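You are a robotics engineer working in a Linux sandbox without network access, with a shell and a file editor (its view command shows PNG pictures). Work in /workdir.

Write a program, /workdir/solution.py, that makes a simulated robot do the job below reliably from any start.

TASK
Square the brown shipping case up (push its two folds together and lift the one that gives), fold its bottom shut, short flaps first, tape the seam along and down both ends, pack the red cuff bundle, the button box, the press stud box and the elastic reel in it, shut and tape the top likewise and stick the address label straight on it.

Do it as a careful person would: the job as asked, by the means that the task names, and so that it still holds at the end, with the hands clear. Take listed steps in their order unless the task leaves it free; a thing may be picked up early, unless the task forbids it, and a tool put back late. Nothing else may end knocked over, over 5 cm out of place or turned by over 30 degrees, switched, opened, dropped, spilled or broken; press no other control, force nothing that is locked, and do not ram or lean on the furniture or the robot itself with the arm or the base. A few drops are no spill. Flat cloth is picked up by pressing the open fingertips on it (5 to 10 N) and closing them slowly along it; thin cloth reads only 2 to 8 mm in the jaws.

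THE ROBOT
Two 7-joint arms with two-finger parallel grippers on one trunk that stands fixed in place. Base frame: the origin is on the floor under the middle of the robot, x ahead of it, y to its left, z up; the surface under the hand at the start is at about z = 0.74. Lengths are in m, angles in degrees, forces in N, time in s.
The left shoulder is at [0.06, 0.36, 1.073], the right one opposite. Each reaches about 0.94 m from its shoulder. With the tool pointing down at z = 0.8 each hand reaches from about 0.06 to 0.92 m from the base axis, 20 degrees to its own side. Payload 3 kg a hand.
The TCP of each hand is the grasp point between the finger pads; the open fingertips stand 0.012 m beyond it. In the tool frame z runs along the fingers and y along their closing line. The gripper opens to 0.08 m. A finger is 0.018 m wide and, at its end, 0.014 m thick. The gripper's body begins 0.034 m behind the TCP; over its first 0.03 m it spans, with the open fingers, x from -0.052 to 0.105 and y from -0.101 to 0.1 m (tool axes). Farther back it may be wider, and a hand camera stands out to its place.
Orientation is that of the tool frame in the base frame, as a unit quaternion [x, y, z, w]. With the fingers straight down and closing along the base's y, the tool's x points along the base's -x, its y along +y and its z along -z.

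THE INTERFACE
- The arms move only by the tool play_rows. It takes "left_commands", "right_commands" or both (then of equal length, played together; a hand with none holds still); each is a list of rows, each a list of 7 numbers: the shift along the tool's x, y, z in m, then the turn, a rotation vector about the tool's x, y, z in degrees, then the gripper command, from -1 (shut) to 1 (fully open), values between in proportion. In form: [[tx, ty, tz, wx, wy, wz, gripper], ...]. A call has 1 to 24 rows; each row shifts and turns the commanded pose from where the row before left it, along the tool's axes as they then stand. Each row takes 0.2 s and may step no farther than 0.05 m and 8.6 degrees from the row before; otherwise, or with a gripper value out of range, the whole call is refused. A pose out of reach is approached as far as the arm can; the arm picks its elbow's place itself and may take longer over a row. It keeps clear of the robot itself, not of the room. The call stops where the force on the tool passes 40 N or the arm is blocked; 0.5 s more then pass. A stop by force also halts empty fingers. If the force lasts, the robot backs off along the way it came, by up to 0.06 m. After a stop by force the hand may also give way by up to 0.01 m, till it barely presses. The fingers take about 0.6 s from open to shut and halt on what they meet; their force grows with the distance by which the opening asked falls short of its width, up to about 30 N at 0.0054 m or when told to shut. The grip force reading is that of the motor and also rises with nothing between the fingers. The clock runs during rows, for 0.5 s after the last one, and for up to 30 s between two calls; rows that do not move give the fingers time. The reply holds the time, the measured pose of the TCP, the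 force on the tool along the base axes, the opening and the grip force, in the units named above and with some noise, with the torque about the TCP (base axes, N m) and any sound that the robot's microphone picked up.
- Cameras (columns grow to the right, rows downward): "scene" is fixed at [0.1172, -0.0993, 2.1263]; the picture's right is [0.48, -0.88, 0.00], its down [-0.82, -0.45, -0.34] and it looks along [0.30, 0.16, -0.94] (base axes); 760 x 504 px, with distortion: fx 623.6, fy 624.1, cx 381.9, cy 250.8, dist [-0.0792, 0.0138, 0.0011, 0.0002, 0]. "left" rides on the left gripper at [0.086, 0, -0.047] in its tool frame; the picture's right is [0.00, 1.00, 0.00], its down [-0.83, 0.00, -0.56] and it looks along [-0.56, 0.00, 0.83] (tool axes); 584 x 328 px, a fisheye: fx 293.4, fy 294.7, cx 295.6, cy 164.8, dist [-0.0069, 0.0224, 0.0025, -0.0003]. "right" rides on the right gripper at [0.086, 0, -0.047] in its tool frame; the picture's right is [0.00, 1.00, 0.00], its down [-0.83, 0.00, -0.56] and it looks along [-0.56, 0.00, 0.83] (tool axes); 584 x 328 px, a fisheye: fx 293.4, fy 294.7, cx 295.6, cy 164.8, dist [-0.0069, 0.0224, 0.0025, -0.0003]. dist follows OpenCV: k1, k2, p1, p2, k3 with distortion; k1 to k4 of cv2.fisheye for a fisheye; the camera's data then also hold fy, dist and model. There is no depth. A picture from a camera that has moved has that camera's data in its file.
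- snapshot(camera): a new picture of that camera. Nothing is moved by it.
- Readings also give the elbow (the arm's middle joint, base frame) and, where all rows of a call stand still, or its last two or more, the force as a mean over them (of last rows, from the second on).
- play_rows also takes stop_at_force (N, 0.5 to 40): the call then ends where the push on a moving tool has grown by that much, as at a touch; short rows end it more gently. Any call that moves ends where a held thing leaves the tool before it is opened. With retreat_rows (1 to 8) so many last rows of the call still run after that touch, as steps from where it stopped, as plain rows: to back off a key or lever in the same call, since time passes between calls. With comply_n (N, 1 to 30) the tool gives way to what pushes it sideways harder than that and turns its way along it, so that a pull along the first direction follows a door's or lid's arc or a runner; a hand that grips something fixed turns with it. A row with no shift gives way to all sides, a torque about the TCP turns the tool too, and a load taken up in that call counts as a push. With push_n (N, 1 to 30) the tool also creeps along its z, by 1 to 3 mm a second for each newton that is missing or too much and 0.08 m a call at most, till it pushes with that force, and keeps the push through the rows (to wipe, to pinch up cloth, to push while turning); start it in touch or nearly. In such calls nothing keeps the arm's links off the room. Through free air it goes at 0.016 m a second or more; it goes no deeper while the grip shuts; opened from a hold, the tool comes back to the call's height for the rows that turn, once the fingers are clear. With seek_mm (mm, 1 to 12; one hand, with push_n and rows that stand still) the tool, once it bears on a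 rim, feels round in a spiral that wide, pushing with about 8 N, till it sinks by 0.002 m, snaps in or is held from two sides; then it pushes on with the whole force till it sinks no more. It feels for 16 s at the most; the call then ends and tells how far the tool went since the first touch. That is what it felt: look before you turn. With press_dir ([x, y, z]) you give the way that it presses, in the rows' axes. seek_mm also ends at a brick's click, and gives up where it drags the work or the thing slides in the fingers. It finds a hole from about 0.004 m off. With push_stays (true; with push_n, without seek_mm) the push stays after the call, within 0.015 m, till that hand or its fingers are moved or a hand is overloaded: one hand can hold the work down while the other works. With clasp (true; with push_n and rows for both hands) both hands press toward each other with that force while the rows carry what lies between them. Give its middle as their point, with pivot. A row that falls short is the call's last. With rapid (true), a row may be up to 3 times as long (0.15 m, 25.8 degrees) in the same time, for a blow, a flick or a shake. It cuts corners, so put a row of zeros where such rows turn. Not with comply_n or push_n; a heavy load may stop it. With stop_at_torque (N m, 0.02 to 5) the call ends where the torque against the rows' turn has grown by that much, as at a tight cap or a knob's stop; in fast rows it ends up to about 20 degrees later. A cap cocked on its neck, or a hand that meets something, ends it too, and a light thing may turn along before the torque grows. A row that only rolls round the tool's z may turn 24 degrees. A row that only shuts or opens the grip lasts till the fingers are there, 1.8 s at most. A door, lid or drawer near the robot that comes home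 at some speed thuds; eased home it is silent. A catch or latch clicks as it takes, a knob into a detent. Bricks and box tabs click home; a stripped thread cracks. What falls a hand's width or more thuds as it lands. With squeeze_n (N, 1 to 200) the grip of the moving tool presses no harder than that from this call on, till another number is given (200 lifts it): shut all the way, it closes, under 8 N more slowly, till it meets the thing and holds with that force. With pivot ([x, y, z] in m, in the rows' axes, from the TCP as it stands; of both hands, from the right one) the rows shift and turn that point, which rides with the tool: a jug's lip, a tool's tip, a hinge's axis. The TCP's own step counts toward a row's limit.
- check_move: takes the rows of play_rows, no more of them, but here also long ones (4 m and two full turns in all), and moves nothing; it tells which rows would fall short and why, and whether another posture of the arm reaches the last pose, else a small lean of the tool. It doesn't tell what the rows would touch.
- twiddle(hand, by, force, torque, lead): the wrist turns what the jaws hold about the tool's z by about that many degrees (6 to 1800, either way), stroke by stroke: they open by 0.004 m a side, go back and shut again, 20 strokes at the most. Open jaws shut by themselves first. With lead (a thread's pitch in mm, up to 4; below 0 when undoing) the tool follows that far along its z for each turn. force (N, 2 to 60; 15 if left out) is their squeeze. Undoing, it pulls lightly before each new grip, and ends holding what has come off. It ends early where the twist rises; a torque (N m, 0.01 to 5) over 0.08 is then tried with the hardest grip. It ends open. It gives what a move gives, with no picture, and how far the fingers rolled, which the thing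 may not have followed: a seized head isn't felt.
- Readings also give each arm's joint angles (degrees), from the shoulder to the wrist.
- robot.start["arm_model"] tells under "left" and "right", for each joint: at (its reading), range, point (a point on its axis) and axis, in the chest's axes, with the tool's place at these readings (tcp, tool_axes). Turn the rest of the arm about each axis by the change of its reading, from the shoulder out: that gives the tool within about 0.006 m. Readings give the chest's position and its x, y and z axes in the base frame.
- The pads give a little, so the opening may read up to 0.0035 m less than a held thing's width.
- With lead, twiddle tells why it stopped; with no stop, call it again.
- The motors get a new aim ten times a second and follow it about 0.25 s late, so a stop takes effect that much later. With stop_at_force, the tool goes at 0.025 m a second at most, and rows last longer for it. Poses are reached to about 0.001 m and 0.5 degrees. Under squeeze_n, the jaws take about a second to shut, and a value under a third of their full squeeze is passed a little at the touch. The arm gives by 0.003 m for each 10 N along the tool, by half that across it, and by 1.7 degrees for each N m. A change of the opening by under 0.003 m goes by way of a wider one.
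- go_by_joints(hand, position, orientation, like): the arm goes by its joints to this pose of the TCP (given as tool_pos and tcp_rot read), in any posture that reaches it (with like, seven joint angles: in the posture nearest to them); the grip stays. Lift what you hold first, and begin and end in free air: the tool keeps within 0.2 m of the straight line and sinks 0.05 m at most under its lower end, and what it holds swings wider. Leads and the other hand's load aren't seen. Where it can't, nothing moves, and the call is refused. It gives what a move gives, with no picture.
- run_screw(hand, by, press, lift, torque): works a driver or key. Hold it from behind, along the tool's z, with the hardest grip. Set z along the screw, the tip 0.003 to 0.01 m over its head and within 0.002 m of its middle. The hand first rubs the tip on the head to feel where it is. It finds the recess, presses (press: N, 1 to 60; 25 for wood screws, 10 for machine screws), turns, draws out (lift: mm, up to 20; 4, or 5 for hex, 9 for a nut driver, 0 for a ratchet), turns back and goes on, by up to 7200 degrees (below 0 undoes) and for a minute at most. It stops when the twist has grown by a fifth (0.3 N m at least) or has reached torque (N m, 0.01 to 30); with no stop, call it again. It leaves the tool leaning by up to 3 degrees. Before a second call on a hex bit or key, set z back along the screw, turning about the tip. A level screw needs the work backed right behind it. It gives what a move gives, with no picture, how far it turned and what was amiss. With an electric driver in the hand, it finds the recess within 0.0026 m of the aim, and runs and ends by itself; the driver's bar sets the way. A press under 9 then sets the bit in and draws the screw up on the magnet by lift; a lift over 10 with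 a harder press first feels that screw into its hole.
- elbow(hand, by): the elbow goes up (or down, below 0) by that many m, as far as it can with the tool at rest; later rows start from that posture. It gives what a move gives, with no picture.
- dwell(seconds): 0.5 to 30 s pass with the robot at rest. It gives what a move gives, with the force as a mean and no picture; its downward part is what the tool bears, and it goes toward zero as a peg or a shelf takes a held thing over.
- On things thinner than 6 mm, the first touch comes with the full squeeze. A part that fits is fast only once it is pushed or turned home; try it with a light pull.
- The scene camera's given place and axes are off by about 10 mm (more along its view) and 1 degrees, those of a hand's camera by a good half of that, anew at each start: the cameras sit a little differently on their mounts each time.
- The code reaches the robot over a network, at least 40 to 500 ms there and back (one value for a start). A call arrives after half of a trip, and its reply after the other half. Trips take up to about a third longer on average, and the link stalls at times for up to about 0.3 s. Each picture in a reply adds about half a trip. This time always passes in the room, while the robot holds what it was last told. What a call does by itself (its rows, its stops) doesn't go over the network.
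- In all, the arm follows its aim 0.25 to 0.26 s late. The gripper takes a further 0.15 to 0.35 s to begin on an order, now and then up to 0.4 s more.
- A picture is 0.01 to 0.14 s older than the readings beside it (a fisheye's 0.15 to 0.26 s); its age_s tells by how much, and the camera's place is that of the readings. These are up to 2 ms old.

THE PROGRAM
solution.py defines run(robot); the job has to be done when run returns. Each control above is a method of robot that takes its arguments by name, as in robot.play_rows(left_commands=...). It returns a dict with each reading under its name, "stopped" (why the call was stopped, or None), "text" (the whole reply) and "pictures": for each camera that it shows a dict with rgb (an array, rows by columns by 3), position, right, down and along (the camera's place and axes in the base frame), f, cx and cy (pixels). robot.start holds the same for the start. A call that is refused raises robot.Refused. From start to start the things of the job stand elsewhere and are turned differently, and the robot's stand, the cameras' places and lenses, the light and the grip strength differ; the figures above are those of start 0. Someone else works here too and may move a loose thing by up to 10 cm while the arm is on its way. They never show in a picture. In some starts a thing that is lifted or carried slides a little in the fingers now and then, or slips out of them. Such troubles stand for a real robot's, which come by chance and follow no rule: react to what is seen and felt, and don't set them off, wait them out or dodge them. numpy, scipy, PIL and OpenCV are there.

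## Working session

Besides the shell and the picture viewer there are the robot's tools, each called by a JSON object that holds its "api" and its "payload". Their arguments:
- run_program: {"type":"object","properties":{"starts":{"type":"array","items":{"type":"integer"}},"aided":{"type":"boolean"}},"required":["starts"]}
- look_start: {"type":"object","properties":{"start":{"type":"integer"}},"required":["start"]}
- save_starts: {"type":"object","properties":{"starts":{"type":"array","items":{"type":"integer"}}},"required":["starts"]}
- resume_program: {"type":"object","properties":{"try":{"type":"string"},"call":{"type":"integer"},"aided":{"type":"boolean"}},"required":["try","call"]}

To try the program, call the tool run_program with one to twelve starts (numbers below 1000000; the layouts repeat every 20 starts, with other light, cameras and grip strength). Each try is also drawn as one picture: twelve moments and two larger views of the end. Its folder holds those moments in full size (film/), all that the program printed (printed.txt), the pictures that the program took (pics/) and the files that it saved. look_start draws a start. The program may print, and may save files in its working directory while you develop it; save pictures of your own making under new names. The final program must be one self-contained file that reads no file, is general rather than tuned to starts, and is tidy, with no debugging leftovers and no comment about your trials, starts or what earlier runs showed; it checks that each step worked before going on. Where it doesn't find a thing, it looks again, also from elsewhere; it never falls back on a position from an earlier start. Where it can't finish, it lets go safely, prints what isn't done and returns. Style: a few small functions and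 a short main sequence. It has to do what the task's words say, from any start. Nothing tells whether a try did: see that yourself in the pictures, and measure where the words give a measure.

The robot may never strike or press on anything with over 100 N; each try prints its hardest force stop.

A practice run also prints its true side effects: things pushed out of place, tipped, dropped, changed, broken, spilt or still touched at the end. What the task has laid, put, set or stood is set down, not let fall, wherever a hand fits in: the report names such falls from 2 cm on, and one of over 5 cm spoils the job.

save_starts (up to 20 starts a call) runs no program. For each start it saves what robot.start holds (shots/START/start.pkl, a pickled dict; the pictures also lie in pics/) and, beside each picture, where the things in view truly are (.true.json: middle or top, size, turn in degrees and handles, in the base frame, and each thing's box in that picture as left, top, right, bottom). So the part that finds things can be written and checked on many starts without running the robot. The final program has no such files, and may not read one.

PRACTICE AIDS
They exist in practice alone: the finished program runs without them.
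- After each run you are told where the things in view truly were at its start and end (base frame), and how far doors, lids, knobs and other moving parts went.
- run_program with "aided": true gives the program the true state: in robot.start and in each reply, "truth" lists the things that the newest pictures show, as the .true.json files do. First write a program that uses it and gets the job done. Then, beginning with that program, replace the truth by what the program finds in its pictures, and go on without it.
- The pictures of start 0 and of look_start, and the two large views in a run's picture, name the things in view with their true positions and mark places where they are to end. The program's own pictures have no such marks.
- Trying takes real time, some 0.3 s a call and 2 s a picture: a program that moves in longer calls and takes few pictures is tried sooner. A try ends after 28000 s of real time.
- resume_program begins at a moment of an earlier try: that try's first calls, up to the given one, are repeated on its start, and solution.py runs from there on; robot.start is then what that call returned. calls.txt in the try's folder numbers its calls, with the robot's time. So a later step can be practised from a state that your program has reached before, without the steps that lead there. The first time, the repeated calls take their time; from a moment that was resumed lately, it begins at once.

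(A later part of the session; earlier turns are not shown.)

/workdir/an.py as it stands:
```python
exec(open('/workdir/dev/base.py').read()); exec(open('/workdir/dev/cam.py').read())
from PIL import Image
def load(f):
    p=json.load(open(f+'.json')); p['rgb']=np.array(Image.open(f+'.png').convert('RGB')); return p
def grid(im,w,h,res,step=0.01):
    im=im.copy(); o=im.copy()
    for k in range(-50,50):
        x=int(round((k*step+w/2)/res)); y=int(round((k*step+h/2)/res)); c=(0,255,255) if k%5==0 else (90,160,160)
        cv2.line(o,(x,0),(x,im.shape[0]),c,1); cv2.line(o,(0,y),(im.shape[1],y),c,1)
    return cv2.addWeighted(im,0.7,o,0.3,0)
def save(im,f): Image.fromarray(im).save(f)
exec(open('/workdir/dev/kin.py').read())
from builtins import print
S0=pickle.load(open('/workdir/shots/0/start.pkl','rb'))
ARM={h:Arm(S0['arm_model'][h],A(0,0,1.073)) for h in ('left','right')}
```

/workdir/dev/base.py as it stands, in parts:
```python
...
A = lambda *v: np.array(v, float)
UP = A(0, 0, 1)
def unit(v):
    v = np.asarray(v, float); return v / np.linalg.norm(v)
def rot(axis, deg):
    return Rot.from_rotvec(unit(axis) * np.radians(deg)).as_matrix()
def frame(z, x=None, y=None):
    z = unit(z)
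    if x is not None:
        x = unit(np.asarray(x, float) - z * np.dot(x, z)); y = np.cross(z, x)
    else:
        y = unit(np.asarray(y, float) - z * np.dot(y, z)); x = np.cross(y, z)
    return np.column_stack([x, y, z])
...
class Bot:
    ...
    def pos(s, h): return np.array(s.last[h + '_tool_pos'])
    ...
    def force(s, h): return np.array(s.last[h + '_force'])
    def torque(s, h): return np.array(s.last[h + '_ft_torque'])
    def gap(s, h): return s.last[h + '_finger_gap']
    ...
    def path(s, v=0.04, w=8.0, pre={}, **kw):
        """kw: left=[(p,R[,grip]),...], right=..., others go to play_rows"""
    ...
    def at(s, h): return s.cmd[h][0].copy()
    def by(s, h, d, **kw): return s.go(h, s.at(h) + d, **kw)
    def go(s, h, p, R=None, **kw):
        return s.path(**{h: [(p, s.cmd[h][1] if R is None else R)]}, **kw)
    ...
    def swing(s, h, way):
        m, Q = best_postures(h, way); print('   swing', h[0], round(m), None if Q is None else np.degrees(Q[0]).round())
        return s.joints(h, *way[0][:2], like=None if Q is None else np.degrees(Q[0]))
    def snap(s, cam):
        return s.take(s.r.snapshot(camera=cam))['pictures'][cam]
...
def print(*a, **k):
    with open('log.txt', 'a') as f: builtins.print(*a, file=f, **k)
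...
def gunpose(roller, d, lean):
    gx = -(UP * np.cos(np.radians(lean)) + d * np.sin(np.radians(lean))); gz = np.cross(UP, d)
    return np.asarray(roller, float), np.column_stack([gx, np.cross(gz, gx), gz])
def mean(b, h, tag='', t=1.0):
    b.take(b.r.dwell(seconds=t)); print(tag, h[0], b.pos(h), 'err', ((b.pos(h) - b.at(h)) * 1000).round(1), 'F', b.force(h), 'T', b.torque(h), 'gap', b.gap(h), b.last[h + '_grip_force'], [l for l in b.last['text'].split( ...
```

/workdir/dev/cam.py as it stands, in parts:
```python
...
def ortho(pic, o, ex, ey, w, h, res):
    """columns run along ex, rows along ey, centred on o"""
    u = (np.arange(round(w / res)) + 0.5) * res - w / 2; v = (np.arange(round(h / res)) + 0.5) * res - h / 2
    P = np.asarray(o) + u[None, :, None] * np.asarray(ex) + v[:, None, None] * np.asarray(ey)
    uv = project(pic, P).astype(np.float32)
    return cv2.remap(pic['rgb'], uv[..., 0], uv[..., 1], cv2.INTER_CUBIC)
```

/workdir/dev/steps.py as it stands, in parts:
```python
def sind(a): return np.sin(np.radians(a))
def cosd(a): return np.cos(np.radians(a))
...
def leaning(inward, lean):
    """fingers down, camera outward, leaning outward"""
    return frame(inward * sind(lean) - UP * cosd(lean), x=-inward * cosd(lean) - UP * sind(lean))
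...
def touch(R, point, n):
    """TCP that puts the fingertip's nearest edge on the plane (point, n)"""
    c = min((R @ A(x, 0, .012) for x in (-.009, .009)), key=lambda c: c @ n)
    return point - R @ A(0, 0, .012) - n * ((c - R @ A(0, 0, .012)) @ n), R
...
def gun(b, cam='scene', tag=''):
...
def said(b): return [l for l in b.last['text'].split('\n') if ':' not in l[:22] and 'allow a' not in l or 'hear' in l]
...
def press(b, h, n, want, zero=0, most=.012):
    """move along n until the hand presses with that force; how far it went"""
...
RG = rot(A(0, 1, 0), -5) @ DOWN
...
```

View /workdir/v/a.png

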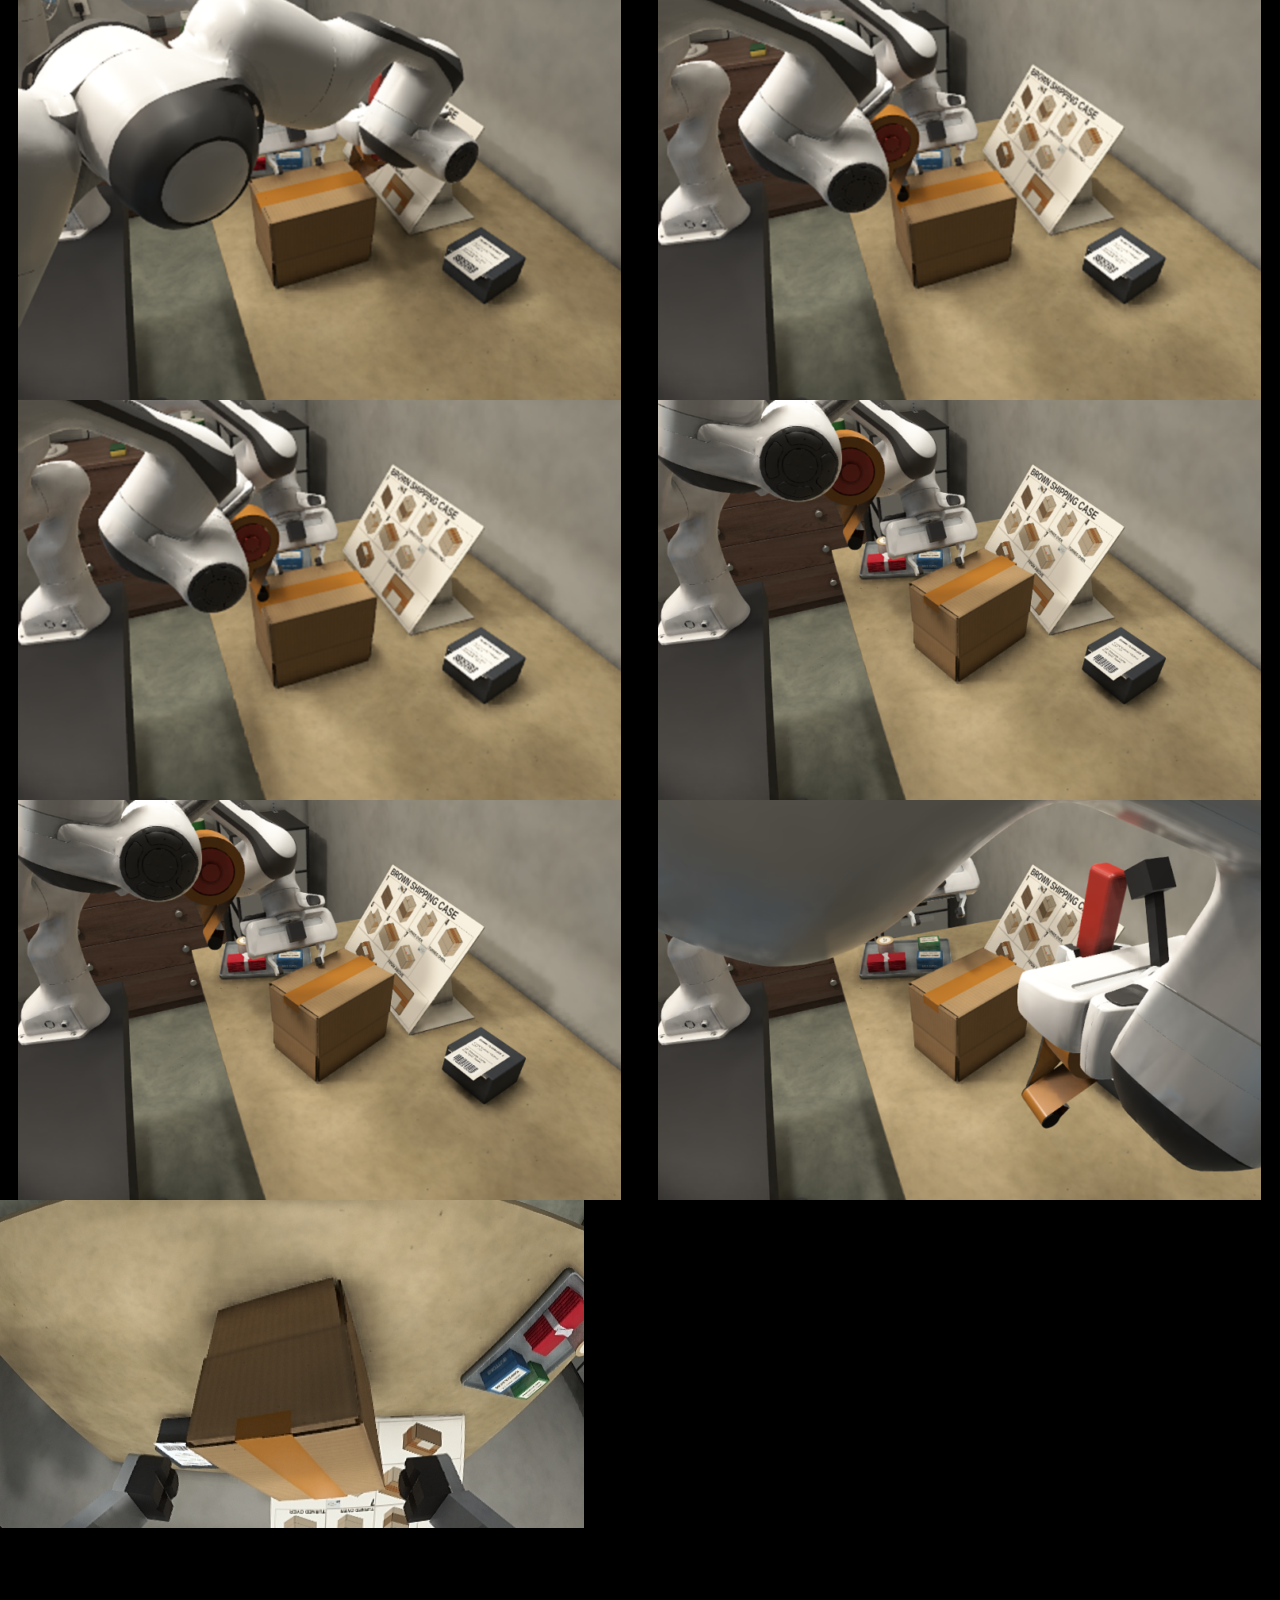

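```bash
cd /workdir; python3 - <<'E'
from PIL import Image
a=Image.open('runs/040_start15/film/08_599s.png').crop((230,150,400,290)).resize((680,560),Image.LANCZOS)
b=Image.open('runs/040_start15/pics/346_left.png').crop((180,180,400,320)).resize((880,560),Image.LANCZOS)
W=Image.new('RGB',(1560,560));W.paste(a,(0,0));W.paste(b,(680,0));W.save('v/a.png')
E
cat dev/e13b.py; grep -n "" runs/037_start15/calls.txt | sed -n 432,470p | tr '\n' ';'
```

```text
def run(robot):
    b = Bot(robot); b.grip = dict(right=-1, left=.75)
    RL = leaning(u, 20); hp = touch(RL, P + d * .065 + UP * top, UP)[0]
    mean(b, 'left', 'now'); b.go('left', hp - UP * .007); mean(b, 'left', 'hold')
    def step(W, tag):
        b.path(right=[tool(*w) for w in W], v=.004, w=2); print(tag, said(b)); mean(b, 'right', '   ', .5); gun(b, 'left')
    k = .0045
    step([(-e + k, top - .05, -5)], 'press')
    step([(-e + k, top - .025, -5)], 'up')
    step([(-e + k, top, -5)], 'up')
    step([(-.1135 - (.012 - k) * cosd(a), top + (.012 - .003) * sind(a), -5) for a in (30, 60, 90)], 'corner')
    step([(-.09, top + .009, 0)], 'top')
    step([(-.06, top + .009, 5)], 'top')
    step([(-.04, top + .008, 10)], 'top'); gun(b)
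432:432 990.7 s play_rows;433:433 996.9 s play_rows;434:434 1001.4 s play_rows;435:435 1003.1 s dwell;436:436 1003.2 s snapshot;437:437 1005.6 s go_by_joints;438:438 1007.1 s play_rows;439:439 1010.0 s play_rows;440:440 1011.1 s dwell;441:441 1012.0 s play_rows;442:442 1013.2 s dwell;443:443 1014.8 s play_rows;444:444 1016.0 s dwell;445:445 1016.9 s play_rows;446:446 1018.0 s dwell;447:447 1018.9 s play_rows;448:448 1020.1 s dwell;449:449 1021.0 s play_rows;450:450 1022.1 s dwell;451:451 1023.0 s play_rows;452:452 1024.2 s dwell;453:453 1025.0 s play_rows;454:454 1026.2 s dwell;455:455 1027.1 s play_rows;456:456 1028.2 s dwell;457:457 1029.1 s play_rows;458:458 1030.3 s dwell;459:459 1031.2 s play_rows;460:460 1034.2 s play_rows;461:461 1037.7 s play_rows;462:462 1038.9 s dwell;463:463 1039.7 s play_rows;464:464 1040.9 s dwell;465:465 1041.8 s play_rows;466:466 1042.9 s dwell;467:467 1043.8 s play_rows;468:468 1045.0 s dwell;469:469 1050.5 s play_rows;470:470 1051.7 s play_rows;
```

View /workdir/v/a.png

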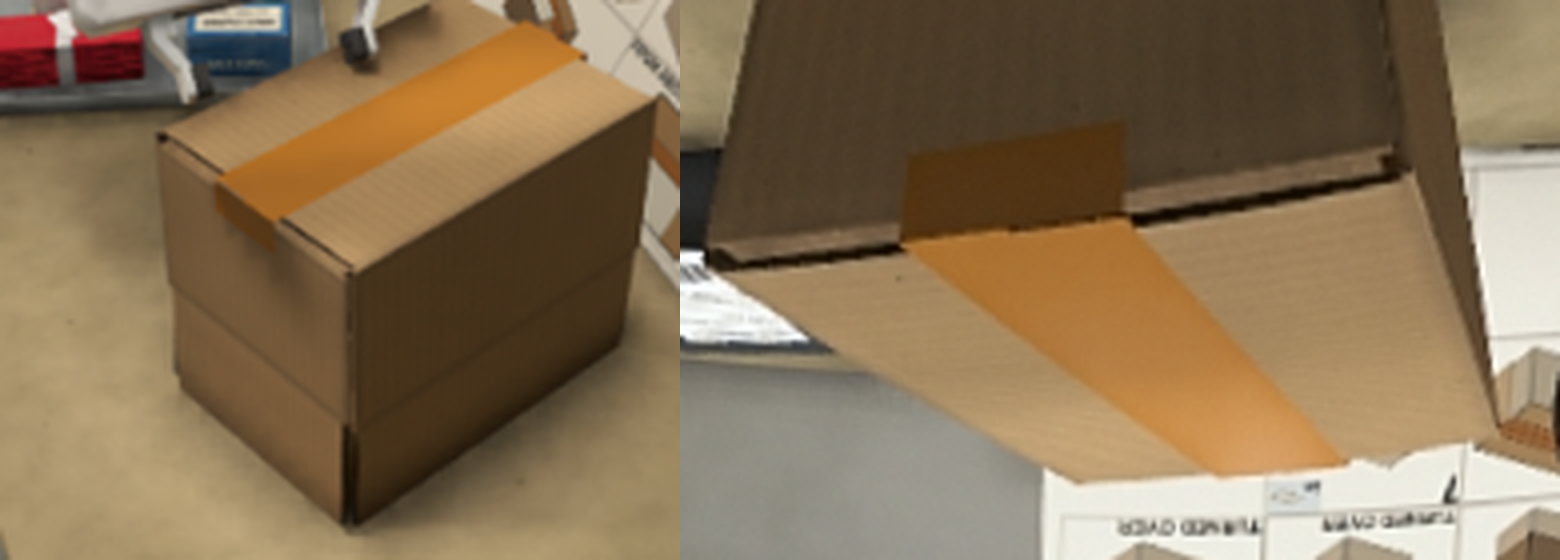

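```bash
cd /workdir
cat > dev/e21.py <<'E'
def run(robot):
    b = Bot(robot); b.grip = dict(right=-1, left=1)
    P = A(.571, .02, .74); u = A(1, 0, 0); v = np.cross(UP, u); d = -u; top = .1046; e = .1255; pg = A(-.203, .036, -.016)
    def tool(s, z, lean):
        p, G = gunpose(P + d * s + UP * (top + z), d, lean); return p + G @ pg, G @ RG
    now = [(-e - .002, -.05, -5)]; b.cmd['right'] = tool(*now[0]); mean(b, 'right'); zero = b.force('right'); mean(b, 'left')
    def roll(W, tag, n=None, f=None, v=.004):
        b.heard = []; kw = {} if n is None else dict(push_n=f, press_dir=[float(x) for x in b.cmd['right'][1].T @ unit(n)])
        b.path(right=[tool(*w) for w in W] + [tool(*W[-1])] * 2, v=v, w=2.5, **kw); b.cmd['right'] = tool(*W[-1]); F = b.force('right') - zero
        ro = b.pos('right') - b.R('right') @ RG.T @ pg - P - UP * top
        print(tag, np.round(W[-1], 4), f, 'F', round(F @ u, 1), round(F[2], 1), 'T', b.torque('right')[1], 'roller', round(ro @ d, 4), round(ro[2], 4), b.gap('right'), 't', b.last['t'], *b.heard, said(b))
        if b.last['stopped']: raise SystemExit
    for k, lean in [(x * .001, -5) for x in (3, 5, 7, 9, 12)] + [(.004, -25), (.007, -25), (.009, -25), (.012, -25), (.015, -25)]:
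        roll([(-e + k, -.05, lean)], 'press')
        if b.heard: break
    roll([(-e + k - .003, -.05, lean)], 'ease'); k -= .003
    roll([(-e + k, -.006, lean)], 'up', d, 2.5)
    b.cmd['right'] = tool(-e, -.006, lean)
    arc = lambda a, l: (-.1135 - .012 * cosd(a), .012 * sind(a), l)
    roll([arc(a, lean) for a in (0, 15, 30, 45)], 'corner', d * 1 - UP * .4, 2.5, .002)
    roll([arc(a, lean) for a in (60, 75, 90)] + [(-.108, .012, lean)], 'corner', d * .4 - UP, 2.5, .002)
    roll([(-.04, .012, 5)], 'top', -UP, 5); gun(b, 'left')
    b.by('left', UP * .03, v=.005)
    RL = leaning(-v, 40); hp = touch(RL, P + v * .06 + UP * top, UP)[0]
    b.path(left=[(b.at('left') + v * .15 + UP * .03, b.cmd['left'][1]), (hp + v * .1 + UP * .06, RL), (hp + UP * .02, RL)]); b.go('left', hp, v=.005); press(b, 'left', -UP, 18)
    roll([(.04, .012, 15)], 'top', -UP, 5); roll([(.108, .012, 25)], 'top', -UP, 3)
    arc = lambda a, l: (.1135 + .012 * cosd(a), .012 * sind(a), l)
    roll([arc(a, 27) for a in (90, 75, 60, 45)], 'corner', -d * .4 - UP, 2.5, .002)
    roll([arc(30, 30), arc(15, 33), arc(0, 36)], 'corner', -d - UP * .4, 2.5, .002)
    roll([(e, -.012, 52)], 'turn', -d, 2, .002)
    roll([(e, -.04, 52)], 'down', -d, 2); roll([(e, -.066, 52)], 'down', -d, 2)
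    for a in (47, 44, 41, 38):
        roll([(e, -.066, a)], 'cut')
        if b.heard: break
    roll([(e + .03, -.06, 42)], 'away'); b.heard = []; b.go('right', *tool(e + .04, .15, 30)); print(b.heard); gun(b)
    b.by('left', UP * .12); b.path(right=[(A(.58, -.35, 1.2), tool(0, 0, 0)[1])], w=6); gun(b)
    R = frame(-UP, x=A(1, .3, 0)); b.swing('left', [(A(.66, .05, 1.1), R), (A(.76, .02, .95), R)]); b.go('left', A(.76, .02, .95)); b.snap('left')
E
cat dev/base.py dev/ik.py dev/steps.py dev/e21.py > solution.py
```

```text
(no output)
```

{"api": "resume_program", "payload": {"try": "037_start15", "call": 443, "aided": true}}

```text
start 15: the program ran to its end; ended at 1112 s after 41 calls; force stops 0; side effects: parcel gun is still touched; picture: runs/041_start15/film.png
truly, at the start (base frame, m): brown shipping case middle [0.522, 0.045, 0.742], turned -101.0 degrees; red cuff bundle middle [0.52, 0.424, 0.762], turned 75.0 degrees; brown shipping case inside top [0.478, 0.053, 0.818], turned -101.0 degrees; button box middle [0.642, 0.388, 0.762], turned 159.0 degrees; press stud box middle [0.666, 0.469, 0.764], turned 167.0 degrees; elastic reel middle [0.537, 0.509, 0.766], turned 73.0 degrees; address label middle [0.853, -0.194, 0.815], turned -78.0 degrees; brown shipping case back bottom flap middle [0.407, -0.086, 0.751], turned to 0.0 degrees (shut 90.0, open 0.0); brown shipping case right bottom flap middle [0.404, -0.121, 0.744], turned to -0.0 degrees (shut 90.0, open 0.0); brown shipping case back wall middle [0.494, -0.102, 0.751], turned to 178.0 degrees (shut 90.0, open 0.0); brown shipping case right wall middle [0.487, -0.137, 0.744], turned to 2.0 degrees (shut 90.0, open 0.0); brown shipping case front bottom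 flap middle [0.435, 0.062, 0.742], turned to 0.0 degrees (shut 90.0, open 0.0); brown shipping case left bottom flap middle [0.445, 0.095, 0.748], turned to 0.0 degrees (shut 90.0, open 0.0); brown shipping case left wall middle [0.529, 0.08, 0.748], turned to 2.0 degrees (shut 90.0, open 0.0); brown shipping case back top flap middle [0.581, -0.119, 0.751], turned to 0.0 degrees (shut 90.0, open 0.0); grey trims tray middle [0.587, 0.448, 0.748], turned 73.0 degrees
truly, at the end (base frame, m): brown shipping case middle [0.579, -0.055, 0.792], turned -179.0 degrees; address label middle [0.853, -0.194, 0.815], turned -78.0 degrees; red tape gun middle [0.611, -0.363, 1.118], turned 119.0 degrees; brown shipping case left top flap middle [0.651, 0.023, 0.839], turned to 89.9 degrees (shut 90.0, open 0.0); brown shipping case left wall middle [0.689, 0.024, 0.792], turned to 89.8 degrees (shut 90.0, open 0.0); brown shipping case front top flap middle [0.578, -0.017, 0.843], turned to 90.1 degrees (shut 90.0, open 0.0); brown shipping case back top flap middle [0.576, 0.061, 0.843], turned to 90.2 degrees (shut 90.0, open 0.0); brown shipping case back wall middle [0.576, 0.099, 0.792], turned to 90.2 degrees (shut 90.0, open 0.0); shipping case leaflet middle [0.911, 0.192, 0.873], turned -92.0 degrees; brown shipping case right top flap middle [0.504, 0.021, 0.839], turned to 89.9 degrees (shut 90.0, open 0.0); label feeder middle [0.878, -0.189, 0.777], turned -78.0 degrees; brown shipping case right wall middle [0.465, 0.02, 0.792], turned to 89.8 degrees (shut 90.0, open 0.0)
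truly, parts that move: brown shipping case back bottom flap turns from 90 (shut) to 0 (open) degrees: 0 at the start, 0 to 0 on the way, 0 at the end; brown shipping case right bottom flap turns from 90 (shut) to 0 (open) degrees: -0 at the start, -0 to -0 on the way, -0 at the end; brown shipping case back wall turns from 90 (shut) to 0 (open) degrees: 178 at the start, 90.1 to 178 on the way, 90.2 at the end; brown shipping case right wall turns from 90 (shut) to 0 (open) degrees: 2 at the start, 2 to 89.9 on the way, 89.8 at the end; brown shipping case front bottom flap turns from 90 (shut) to 0 (open) degrees: 0 at the start, 0 to 0 on the way, 0 at the end; brown shipping case left bottom flap turns from 90 (shut) to 0 (open) degrees: 0 at the start, 0 to 0 on the way, 0 at the end; brown shipping case left wall turns from 90 (shut) to 0 (open) degrees: 2 at the start, 2 to 89.9 on the way, 89.8 at the end; brown shipping case back top flap turns from 90 (shut) to 0 (open) degrees: 0 at the start, 0 to 90.3 on the way, 90.2 at the end
```

```bash
cd /workdir; ./lg
```

```text
 r [0.7494 0.0332 0.9965] err [-2.7 -2.8  2.8] F [ 0.1 -0.4 -3.3] T [ 0.04  0.05 -0.02] gap 0.022 22.8 []
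 l [0.5028 0.0163 0.859 ] err [ 0.  -0.1  0. ] F [-0.1  1.7 15.1] T [ 0.03  0.07 -0.03] gap 0.0785 0.0 []
press [-0.1225 -0.05   -5.    ] None F 1.7 -0.3 T -0.33 roller -0.1227 -0.0477 0.022 t 1019.6 []
press [-0.1205 -0.05   -5.    ] None F 2.6 -1.0 T -0.57 roller -0.1222 -0.0481 0.0219 t 1020.9 []
press [-0.1185 -0.05   -5.    ] None F 3.0 -1.6 T -0.62 roller -0.1213 -0.0486 0.0219 t 1022.2 []
press [-0.1165 -0.05   -5.    ] None F 3.0 -1.5 T -0.63 roller -0.1192 -0.0483 0.0223 t 1023.5 []
press [-0.1135 -0.05   -5.    ] None F 2.6 -0.2 T -0.62 roller -0.1165 -0.0481 0.0225 t 1024.8 rip ['heard: rip']
ease [-0.1165 -0.05   -5.    ] None F 1.9 -0.7 T -0.32 roller -0.1161 -0.0483 0.0225 t 1026.0 []
up [-0.1165 -0.006  -5.    ] 2.5 F 2.0 -1.2 T -0.33 roller -0.1163 -0.0035 0.0225 t 1029.3 []
corner [-0.122   0.0085 -5.    ] 2.5 F 0.8 1.4 T -0.07 roller -0.109 0.0108 0.0222 t 1032.4 []
corner [-0.108  0.012 -5.   ] 2.5 F -0.4 -1.1 T 0.1 roller -0.0925 0.0128 0.0223 t 1035.3 []
top [-0.04   0.012  5.   ] 5 F 0.7 3.3 T 0.12 roller -0.0246 0.012 0.0223 t 1042.2 snap rip rip rip rip []
  gun in tool [-0.064  0.017 -0.01 ] case [0.571, -0.057, 0.792] 180.0 90
   press left  0.0/0.3:19.3
top [ 0.04   0.012 15.   ] 5 F -0.9 5.8 T 0.12 roller 0.0567 0.0115 0.0223 t 1059.8 rip rip rip rip []
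top [ 0.108  0.012 25.   ] 3 F -0.2 -1.0 T 0.19 roller 0.1244 0.0066 0.0223 t 1066.8 rip rip rip []
corner [ 0.122   0.0085 27.    ] 2.5 F -0.2 -1.6 T 0.22 roller 0.1342 -0.0067 0.0223 t 1070.4 []
corner [ 0.1255  0.     36.    ] 2.5 F -2.0 -1.1 T 0.64 roller 0.125 -0.0211 0.0221 t 1075.7 []
turn [ 0.1255 -0.012  52.    ] 2 F -2.3 -0.8 T 0.77 roller 0.1109 -0.0328 0.0234 t 1084.1 snap rip snap rip snap []
down [ 0.1255 -0.04   52.    ] 2 F -1.3 -0.8 T 0.61 roller 0.1109 -0.0604 0.0234 t 1086.7 []
down [ 0.1255 -0.066  52.    ] 2 F -2.7 2.3 T 0.21 roller 0.1158 -0.0833 0.0234 t 1089.2 []
cut [ 0.1255 -0.066  47.    ] None F -14.3 5.2 T 0.67 roller 0.1228 -0.0854 0.0233 t 1091.3 []
cut [ 0.1255 -0.066  44.    ] None F -17.6 10.6 T 0.71 roller 0.1241 -0.0845 0.0233 t 1093.0 []
cut [ 0.1255 -0.066  41.    ] None F -21.5 15.0 T 0.65 roller 0.1261 -0.0837 0.024 t 1094.6 []
cut [ 0.1255 -0.066  38.    ] None F -24.5 19.4 T 0.64 roller 0.1259 -0.0812 0.0244 t 1096.3 []
away [ 0.1555 -0.06   42.    ] None F 0.1 -1.5 T 0.27 roller 0.1454 -0.0788 0.0241 t 1099.6 []
[]
  gun in tool [-0.064  0.01  -0.01 ] case [0.579, -0.055, 0.792] -179.0 90
  gun in tool [-0.063  0.017 -0.009] case [0.579, -0.055, 0.792] -179.0 90
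   swing l 47 [  25.   22.    3.   84.   -1.   74. -135.]
```

```bash
cd /workdir
ls runs/041_start15/pics; python3 - <<'E'
from PIL import Image
import glob
f=sorted(glob.glob('runs/041_start15/pics/*.png')); print(f)
a=Image.open(f[0]).resize((876,492),Image.LANCZOS)
b=Image.open(f[-1]).resize((876,492),Image.LANCZOS)
c=Image.open(f[1]).crop((250,180,500,380)).resize((625,500),Image.LANCZOS)
d=Image.open(f[2]).crop((250,180,500,380)).resize((625,500),Image.LANCZOS)
W=Image.new('RGB',(1752,992));W.paste(a,(0,0));W.paste(b,(876,0));W.paste(c,(0,492));W.paste(d,(876,492));W.save('v/a.png')
E
```

```text
529_left.json
529_left.png
551_scene.json
551_scene.png
554_scene.json
554_scene.png
557_left.json
557_left.png
['runs/041_start15/pics/529_left.png', 'runs/041_start15/pics/551_scene.png', 'runs/041_start15/pics/554_scene.png', 'runs/041_start15/pics/557_left.png']
```

View /workdir/v/a.png

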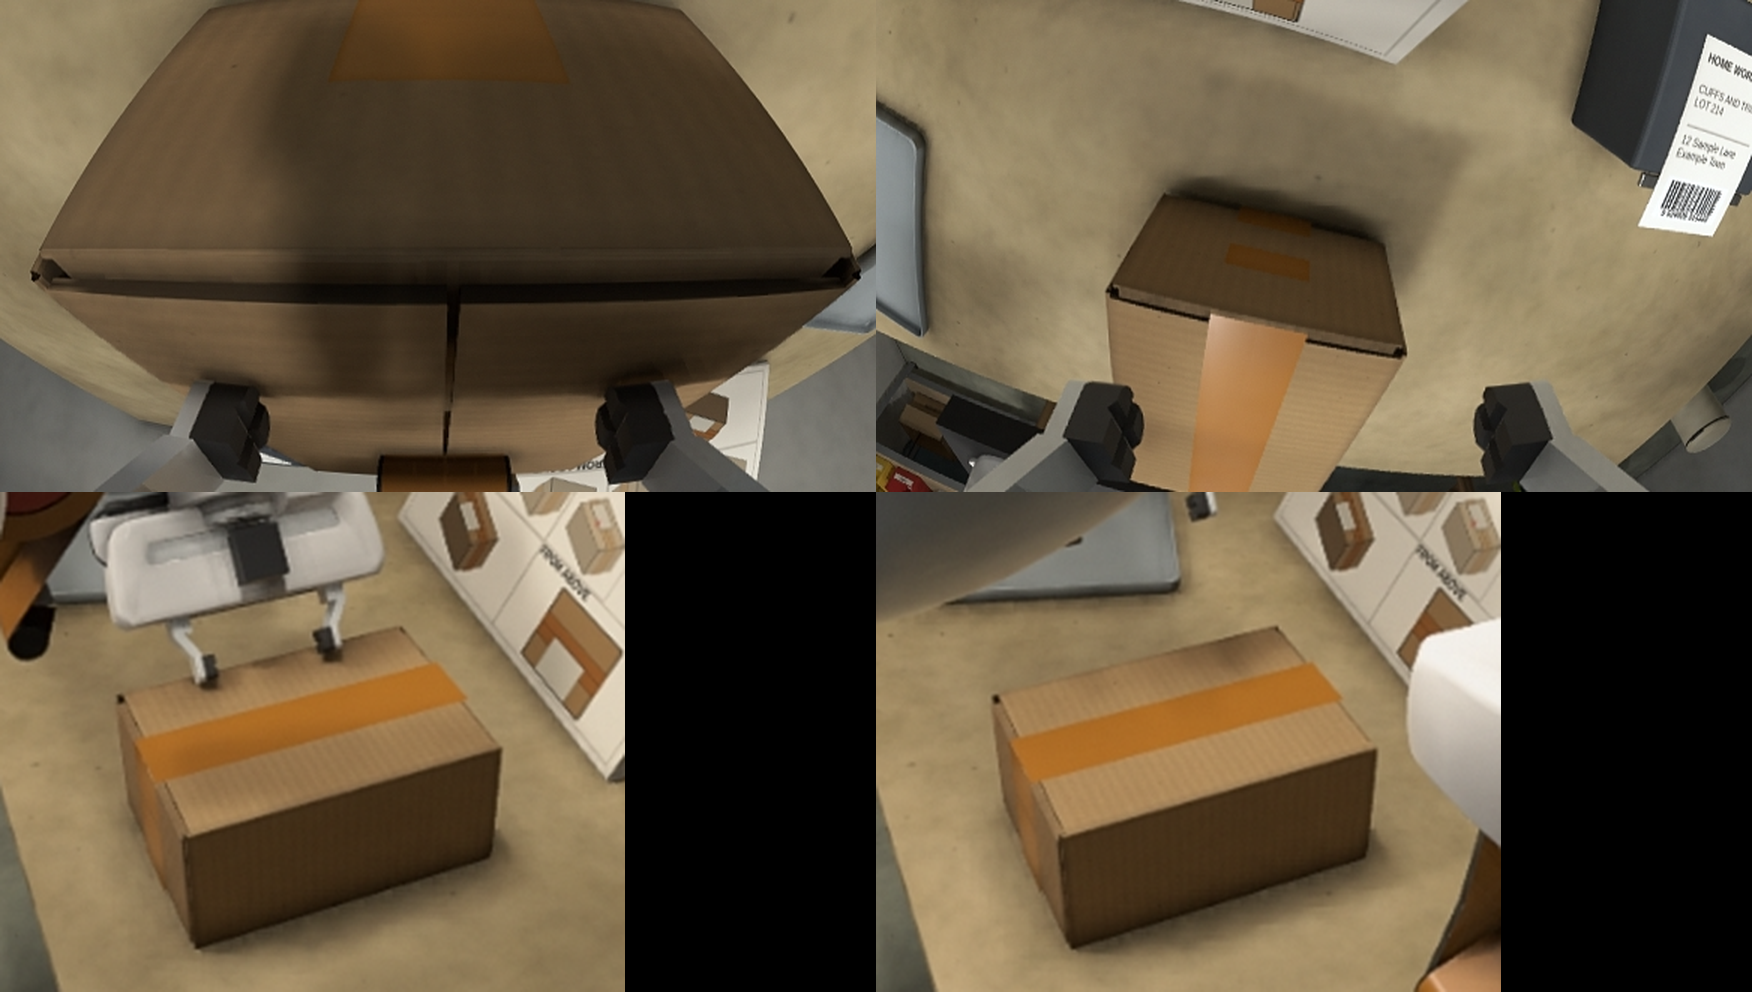

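```bash
cd /workdir; python3 - <<'E'
exec(open('an.py').read())
p=load('runs/041_start15/pics/557_left')
u=rot(UP,1)@A(1,0,0); v=np.cross(UP,u); P=A(.5775,.022,.74)
a=grid(ortho(p,P+u*.1135+UP*.0546,v,-UP,.2,.14,.0003),.2,.14,.0003)
b=grid(ortho(p,P+u*.1135+UP*.1046,v,u,.2,.14,.0003),.2,.14,.0003)
p=load('runs/041_start15/pics/554_scene')
c=grid(ortho(p,P-u*.1135+UP*.0546,-v,-UP,.2,.14,.0003),.2,.14,.0003)
save(np.hstack([a,b,c]),'v/a.png')
E
```

```text
(no output)
```

View /workdir/v/a.png

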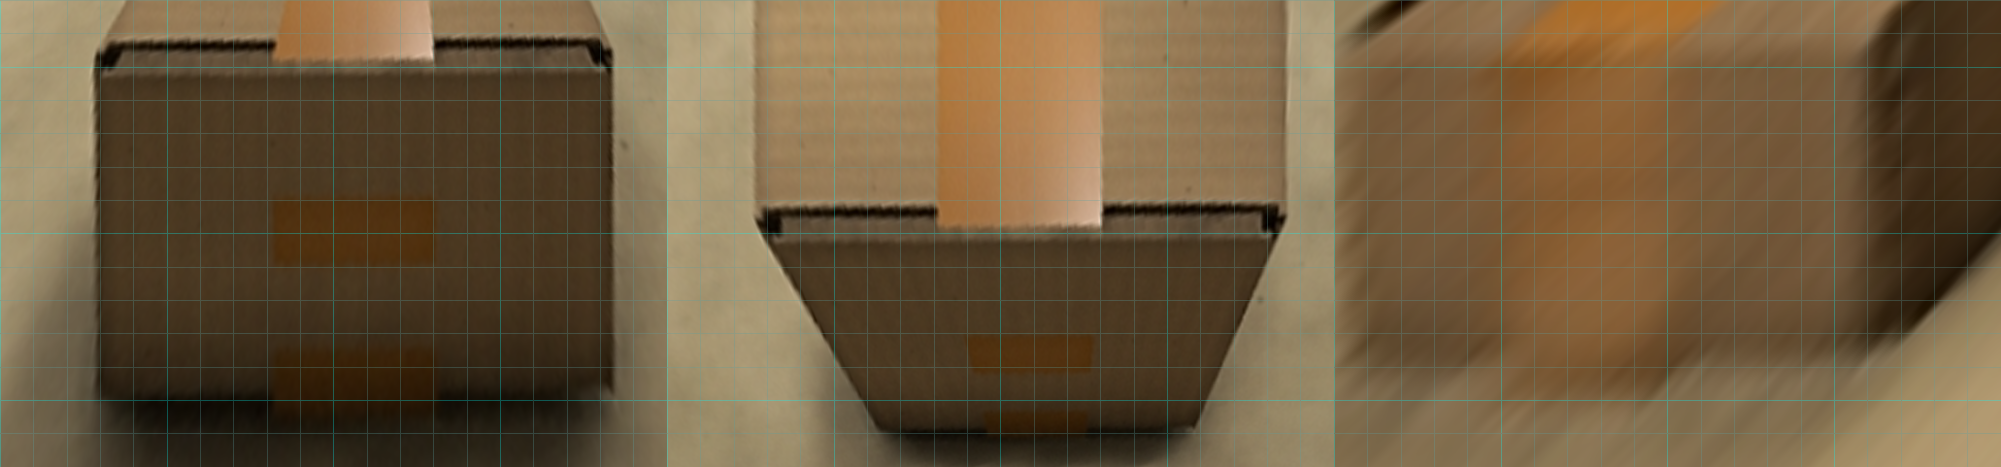

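```bash
cd /workdir
cat lay.py dev/e10.py dev/e15.py dev/e16.py dev/e17.py dev/e14.py k6.py
```

```text
exec(open('/workdir/an.py').read())
import glob
def truth(s):
    T = {}
    for f in glob.glob(f'/workdir/shots/{s}/pics/*.true.json'):
        for t in json.load(open(f))['things']: T[t['name']] = t
    return T
def rect(t, sx=None, sy=None):
    R = rot(UP, t['yaw']); sx = sx or t['size'][0]; sy = sy or t['size'][1]
    return np.array([np.array(t['centre']) + R @ A(a * sx / 2, b * sy / 2, 0) for a, b in ((-1, -1), (1, -1), (1, 1), (-1, 1))])
if __name__ == '__main__':
    ims = []
    for s in range(20):
        T = truth(s); pic = load(f'/workdir/shots/{s}/pics/000_scene'); res = 0.0034
        im = ortho(pic, A(0.65, 0, 0.74), A(0, -1, 0), A(-1, 0, 0), 1.3, 0.9, res).copy()
        px = lambda P: np.int32(np.stack([(0.65 - P[..., 1]) / res, (1.1 - P[..., 0]) / res], -1))
        for n, col in (('red tape gun', (255, 0, 0)), ('label feeder', (0, 0, 255)), ('grey trims tray', (0, 255, 0)), ('shipping case leaflet', (255, 255, 0))):
            if n in T: cv2.polylines(im, [px(rect(T[n]))], True, col)
        C = T['brown shipping case']; u = rot(UP, C['yaw']) @ A(1, 0, 0)
        cv2.polylines(im, [px(rect({'centre': np.array(C['centre']) + 0.075 * u, 'yaw': C['yaw']}, 0.37, 0.252))], True, (255, 0, 255))
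        for x in (0.3, 0.5, 0.7, 0.9): cv2.circle(im, tuple(px(A(x, 0, 0))), 2, (0, 255, 255), -1)
        cv2.putText(im, str(s), (5, 20), 0, 0.7, (0, 255, 255), 2); ims.append(im)
        print(s, *[f"{n.split()[-1]} {T[n]['centre'][:2]} {T[n]['yaw']:.0f}" for n in ('brown shipping case', 'red tape gun', 'label feeder', 'grey trims tray', 'shipping case leaflet') if n in T])
    save(np.vstack([np.hstack(ims[i:i + 5]) for i in range(0, 20, 5)]), '/workdir/v/a.png')
def run(robot):
    b = Bot(robot)
    b.go('left', A(0.5, 0.4, 1.1), DOWN)
    P = A(0.58, 0.0, 0.74); u = rot(UP, -78) @ A(1, 0, 0); v = np.cross(UP, u)
    z = b.at('right')[2]; R = frame(-UP, x=u)
    g = P + v * 0.0768 - u * 0.04; g[2] = z
    b.path(right=[(b.at('right') + UP * 0.02, b.cmd['right'][1]), (g + UP * 0.02, R), (g, R)], v=0.02, w=4)
    B = P + v * 0.075 - u * 0.11
    def tip(a, off=0):
        w = -(u * cosd(a) + v * sind(a)); m = -u * sind(a) + v * cosd(a)
        return B + w * 0.125 + m * (0.0215 + off) + UP * 0.16, leaning(rot(UP, max(0, a - 90) * 0.8 + 5) @ u, 60)
    b.grip['left'] = -1
    p, R = tip(15, 0.015)
    b.path(left=[(p - u * 0.07 + UP * 0.1, R), (p - u * 0.07, R), (p, R)], v=0.03); b.show('pusher', q=True)
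    a0 = 15
    for a in (129, 75):
        b.path(left=[tip(x) for x in np.linspace(a0, a, 12)], v=0.01); a0 = a; mean(b, 'left', a, 1); tr(b)
    b.by('left', -u * 0.06 + UP * .15); tr(b)
    b.swing('left', [(A(.5, .42, 1.12), DOWN)])
    P = A(.55, .0, .74); u = rot(UP, -45) @ A(1, 0, 0); v = np.cross(UP, u)
    g2 = P + v * 0.0768 - u * 0.04; g2[2] = z; R2 = frame(-UP, x=u)
    b.path(right=[(g + UP * .01, b.cmd['right'][1]), (g2 + UP * .01, R2), (g2, R2)], v=.02, w=4); tr(b)
    b.jaws('right', -0.3); b.by('right', UP * 0.1); tr(b)
    b.grip = dict(left=-1, right=-1)
    side = dict(right=-v, left=v)
    sp = lambda o, a, r=.058, off=0: flap_pose(P, o, .07675, .1765, a, r, 12, -1, off)
    for h, o in side.items(): b.swing(h, [(sp(o, 0, .16)[0] + o * .06, sp(o, 0)[1]), sp(o, 0), sp(o, -105)])
    b.path(**{h: [sp(o, 0, .11, .008), sp(o, 0, .058, .008)] for h, o in side.items()}, v=.02); b.show('in')
    b.path(**{h: [sp(o, a) for a in range(0, -106, -15)] for h, o in side.items()}, v=.008); tr(b, tag=fs(b, v))
    b.path(**{h: [sp(o, a) for a in (-80, -60, -40)] + [(sp(o, -40)[0] + UP * .12 + o * .1, sp(o, 0)[1])] for h, o in side.items()}, v=.012); tr(b)
    side = dict(right=u, left=-u)
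    rr = lambda a: np.interp(a, [0, 45, 140], [.06, .06, .032])
    sh = lambda o, a, off=0: flap_pose(P, o, .11175, .173, a, rr(a), 25, 1, off)
    for h, o in side.items(): b.swing(h, [(sh(o, 0, .03)[0] + UP * .1, sh(o, 0)[1]), sh(o, 0), sh(o, 90), sh(o, 140)])
    b.path(**{h: [sh(o, 0, .02)] for h, o in side.items()}, v=.02); b.show('in')
    a0 = 0
    for a in (30, 60, 90, 120, 55, 120, 55, 135, 60, 135, 60, 150, 60):
        b.path(**{h: [sh(o, x) for x in np.linspace(a0, a, 6)] for h, o in side.items()}, v=.006)
        st = b.last['stopped']
        if a == 135 and a0 == 60: b.r.dwell(seconds=30)
        a0 = a; tr(b, tag=f'{a} ' + fs(b, u))
        if st: return
    b.path(**{h: [(sh(o, 60)[0] + UP * .12 + o * .1, sh(o, 0)[1])] for h, o in side.items()}); tr(b)
def run(robot):
    b = Bot(robot); b.grip = dict(right=1, left=1)
    P = A(.574, .02, .74); v = rot(UP, 1) @ A(0, 1, 0); u = np.cross(v, UP)
    b.swing('left', [(A(.5, .42, 1.12), DOWN)])
    def pinch(P, yaw, z):
        u = rot(UP, yaw) @ A(1, 0, 0); return P - np.cross(UP, u) * .07675 + UP * z, frame(-UP, x=-u)
    P1 = A(.55, 0, .74); b.grip['right'] = .2
    b.swing('right', [pinch(P, 1, .3), pinch(P, 1, .155), pinch(P1, -45, .16)])
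    b.go('right', *pinch(P, 1, .155), v=.02); b.jaws('right', -1, 6); b.show('pinched', 'r')
    b.path(right=[pinch(P, 1, .163), pinch(P1, -45, .163), pinch(P1, -45, .155)], v=.01, w=4); b.jaws('right', -.3); b.by('right', UP * .1); tr(b)
    P = P1; u = rot(UP, -45) @ A(1, 0, 0); v = np.cross(UP, u)
    b.grip = dict(left=-1, right=-1)
    for side, reach, zh, ax in ((dict(right=-v, left=v), .07675, .1028, v), (dict(right=u, left=-u), .11175, .0993, u)):
        sp = lambda a, r=.058, off=0: {h: flap_pose(P, o, reach, zh, a, r, np.interp(a, [-140, -90], [25, 12]), -1, off) for h, o in side.items()}
        for h, o in side.items(): b.swing(h, [(sp(0, .18)[h][0] + o * .06, sp(0)[h][1]), sp(0)[h], sp(-135)[h]])
        both(b, [sp(0, .11, .008), sp(0, .058, .008)], v=.02); b.show('in')
        both(b, [sp(a) for a in range(0, -106, -15)], v=.008); tr(b, tag=fs(b, ax))
        for a in (-112, -118, -124, -130, -136):
            both(b, [sp(a)], v=.004); print(a, fs(b, ax))
            if b.force('left')[2] > 12: break
        tr(b)
        for k in range(2 if reach > .1 else 1): b.take(b.r.dwell(seconds=30)); print(fs(b, ax))
        both(b, [sp(a) for a in (-110, -90, -70, -50)] + [{h: (sp(-50)[h][0] + UP * .12 + o * .1, sp(0)[h][1]) for h, o in side.items()}], v=.012); tr(b)
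def run(robot):
    b = Bot(robot); b.grip = dict(right=1, left=1)
    P = A(.547, -.004, .74); u = rot(UP, -45.5) @ A(1, 0, 0); v = np.cross(UP, u)
    b.swing('right', [(A(.5, -.42, 1.12), DOWN)])
    h = 'left'
    for name, c, yaw, width, top, su, sv, roll in (('red cuff bundle', (.52, .424), 165, .05, .036, .062, .013, 25), ('button box', (.642, .388), 159, .048, .036, -.062, .018, 25),
                                                 ('press stud box', (.666, .469), 167, .044, .04, 0, .036, 0), ('elastic reel', (.537, .509), 165, .053, .044, 0, -.036, 0)):
        k = np.sign(sv) * v; Rp = leaning(-k, -25)
        if roll: Rp = rot(np.cross(np.sign(su) * u, UP), roll) @ Rp
        pp = P + u * su + v * sv + UP * (.0073 + (top - .003) * cosd(roll) + width / 2 * sind(roll))
        g = A(*c, .744 + top - .003); opts = []
        for a in (yaw, yaw + 180):
            R = leaning(-(rot(UP, a) @ A(1, 0, 0)), -25)
            W = [(g + UP * .2, R), (g, R), (g + UP * .2, R), (pp + UP * .17, Rp), (pp, Rp)]
            opts.append((best_postures(h, W)[0], a, W))
        print(name, [(round(o[0]), o[1]) for o in opts]); W = max(opts, key=lambda o: o[0])[2]
        b.grip[h] = (width + .016) / .04 - 1
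        b.swing(h, W); b.snap(h); b.go(h, g + UP * .03); b.go(h, g, v=.005, stop_at_force=4); b.show('at', 'l')
        b.jaws(h, -1, 6); mean(b, h, 'gripped')
        b.path(left=[W[2]], v=.02); mean(b, h, 'lifted'); b.path(left=[W[3], (pp + UP * .05, Rp)], w=6); b.show('over', 'l', q=True)
        b.go(h, pp - UP * .004, v=.004, stop_at_force=3); print('   down', ((b.pos(h) - pp) * 1000).round(1), b.force(h), b.R(h).T @ b.torque(h), b.last['stopped']); b.truth = {}; b.snap(h); print(b.truth.get(name))
        b.jaws(h, (width + .007) / .04 - 1, 5); print(said(b)); b.by(h, UP * .17, v=.02); b.truth = {}; b.snap(h)
        if name in b.truth: t = b.truth[name]; print('   rests', (np.array(t['centre']) - P) @ np.c_[u, v, UP], t['yaw'], t['tilt'])
    tr(b)
def run(robot):
    b = Bot(robot); b.grip = dict(right=-1, left=-1)
    P = A(.547, -.004, .74); u = rot(UP, -45.5) @ A(1, 0, 0); v = np.cross(UP, u)
    b.go('left', A(.5, .3, 1.1))
    for side, ax, args, WW, g in ((dict(right=u, left=-u), u, lambda a: (.11175, .0993, a, 140, .032, 25), ([-88, -80, -70], [-60], [-50, -40], [-20, -10, 0], [10, 20, 30, 45, 60], [75, 90, 105, 120], [130], [137], [143]), -1),
                               (dict(right=-v, left=v), v, lambda a: (.07675, .1028, a, 90, .043, 33), ([-88, -80, -70], [-60], [-50, -40], [-20, -10, 0], [10], [20], [30], [45], [60, 75], [85], [92]), 1)):
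        fp = lambda a, up=0, out=0: {h: (lambda p, R: (p + UP * up + o * out, R))(*fold2(P, o, *args(a))) for h, o in side.items()}
        b.grip = dict(left=g, right=g)
        for h in side: b.swing(h, [fp(-88, .15, .02)[h], fp(-88)[h], fp(0)[h], fp(60)[h], fp(WW[-1][-1])[h]])
        both(b, [fp(-88, 0, .02)], v=.02); b.show('in')
        for W in WW:
            both(b, [fp(a) for a in W], v=.005, **({'stop_at_force': 22} if g > 0 else {}))
            st = b.last['stopped']; tr(b, tag=f'{W[-1]} ' + fs(b, ax))
            if st: return
        b.take(b.r.dwell(seconds=30)); print(fs(b, ax))
        both(b, [fp(a) for a in np.linspace(WW[-1][-1], WW[-1][-1] - 65, 6)], v=.008); tr(b, tag=fs(b, ax))
        both(b, [fp(30, .12, .08)]); tr(b)
def run(robot):
    b = Bot(robot); b.grip = dict(right=1, left=1)
    P = A(.574, .02, .74); v = rot(UP, 1) @ A(0, 1, 0); u = np.cross(v, UP)
    b.go('right', A(.6, -.25, 1.15))
    fp = lambda phi, z, off: flip_pose(P, v, phi, z, off)
    W = [fp(0, .1, 0)] + [fp(a, .18, 0) for a in range(0, 181, 30)] + [fp(180, .08, 0)]
    for h in ('left', 'right'): b.swing(h, [fp(0, .3, .08)[h]] + [w[h] for w in W])
    both(b, [fp(0, .2, .03), fp(0, .1, .02)]); b.show('pre', q=True)
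    both(b, [fp(0, .1, -.0055)], v=.004); print(fs(b, v)); tr(b)
    both(b, [fp(0, .18, -.0055)], v=.015); print(fs(b, v)); tr(b)
    for k in range(0, 180, 30):
        both(b, [fp(a, .18, -.0055) for a in range(k + 10, k + 31, 10)], w=5); print(fs(b, v), b.R('left').T @ b.torque('left'), b.R('right').T @ b.torque('right')); tr(b)
        if b.last['stopped']: return
    both(b, [fp(180, .09, -.0055)], v=.015); print(fs(b, v))
    both(b, [fp(180, .0775, -.0055)], v=.003); print(fs(b, v)); tr(b)
    both(b, [fp(180, .0775, .02)], v=.004); both(b, [fp(180, .3, .08)]); tr(b)
exec(open('/workdir/an.py').read()); exec(open('/workdir/dev/ik.py').read()); exec(open('/workdir/dev/steps.py').read())
import time; t=time.time()
for way in (1,-1):
  for yaw in (-45,-30,-15,0,15,30):
    s=f'{way} {yaw:4d}'
    for c in ((.42, -.1),(.42,.1), (.52, -.2), (.52, .1), (.6, 0), (.66, -.1),(.66,.1)):
        P=A(*c,.74); v=rot(UP,yaw)@A(0,1,0)
        W=[flip_pose(P,v,0,.1,0,way)]+[flip_pose(P,v,a,.18,0,way) for a in range(0,181,30)]+[flip_pose(P,v,180,.08,0,way)]
        s+=' |'+''.join(f" {best_postures(h,[w[h] for w in W])[0]:3.0f}" for h in ('left','right'))
    print(s)
print(time.time()-t)
```

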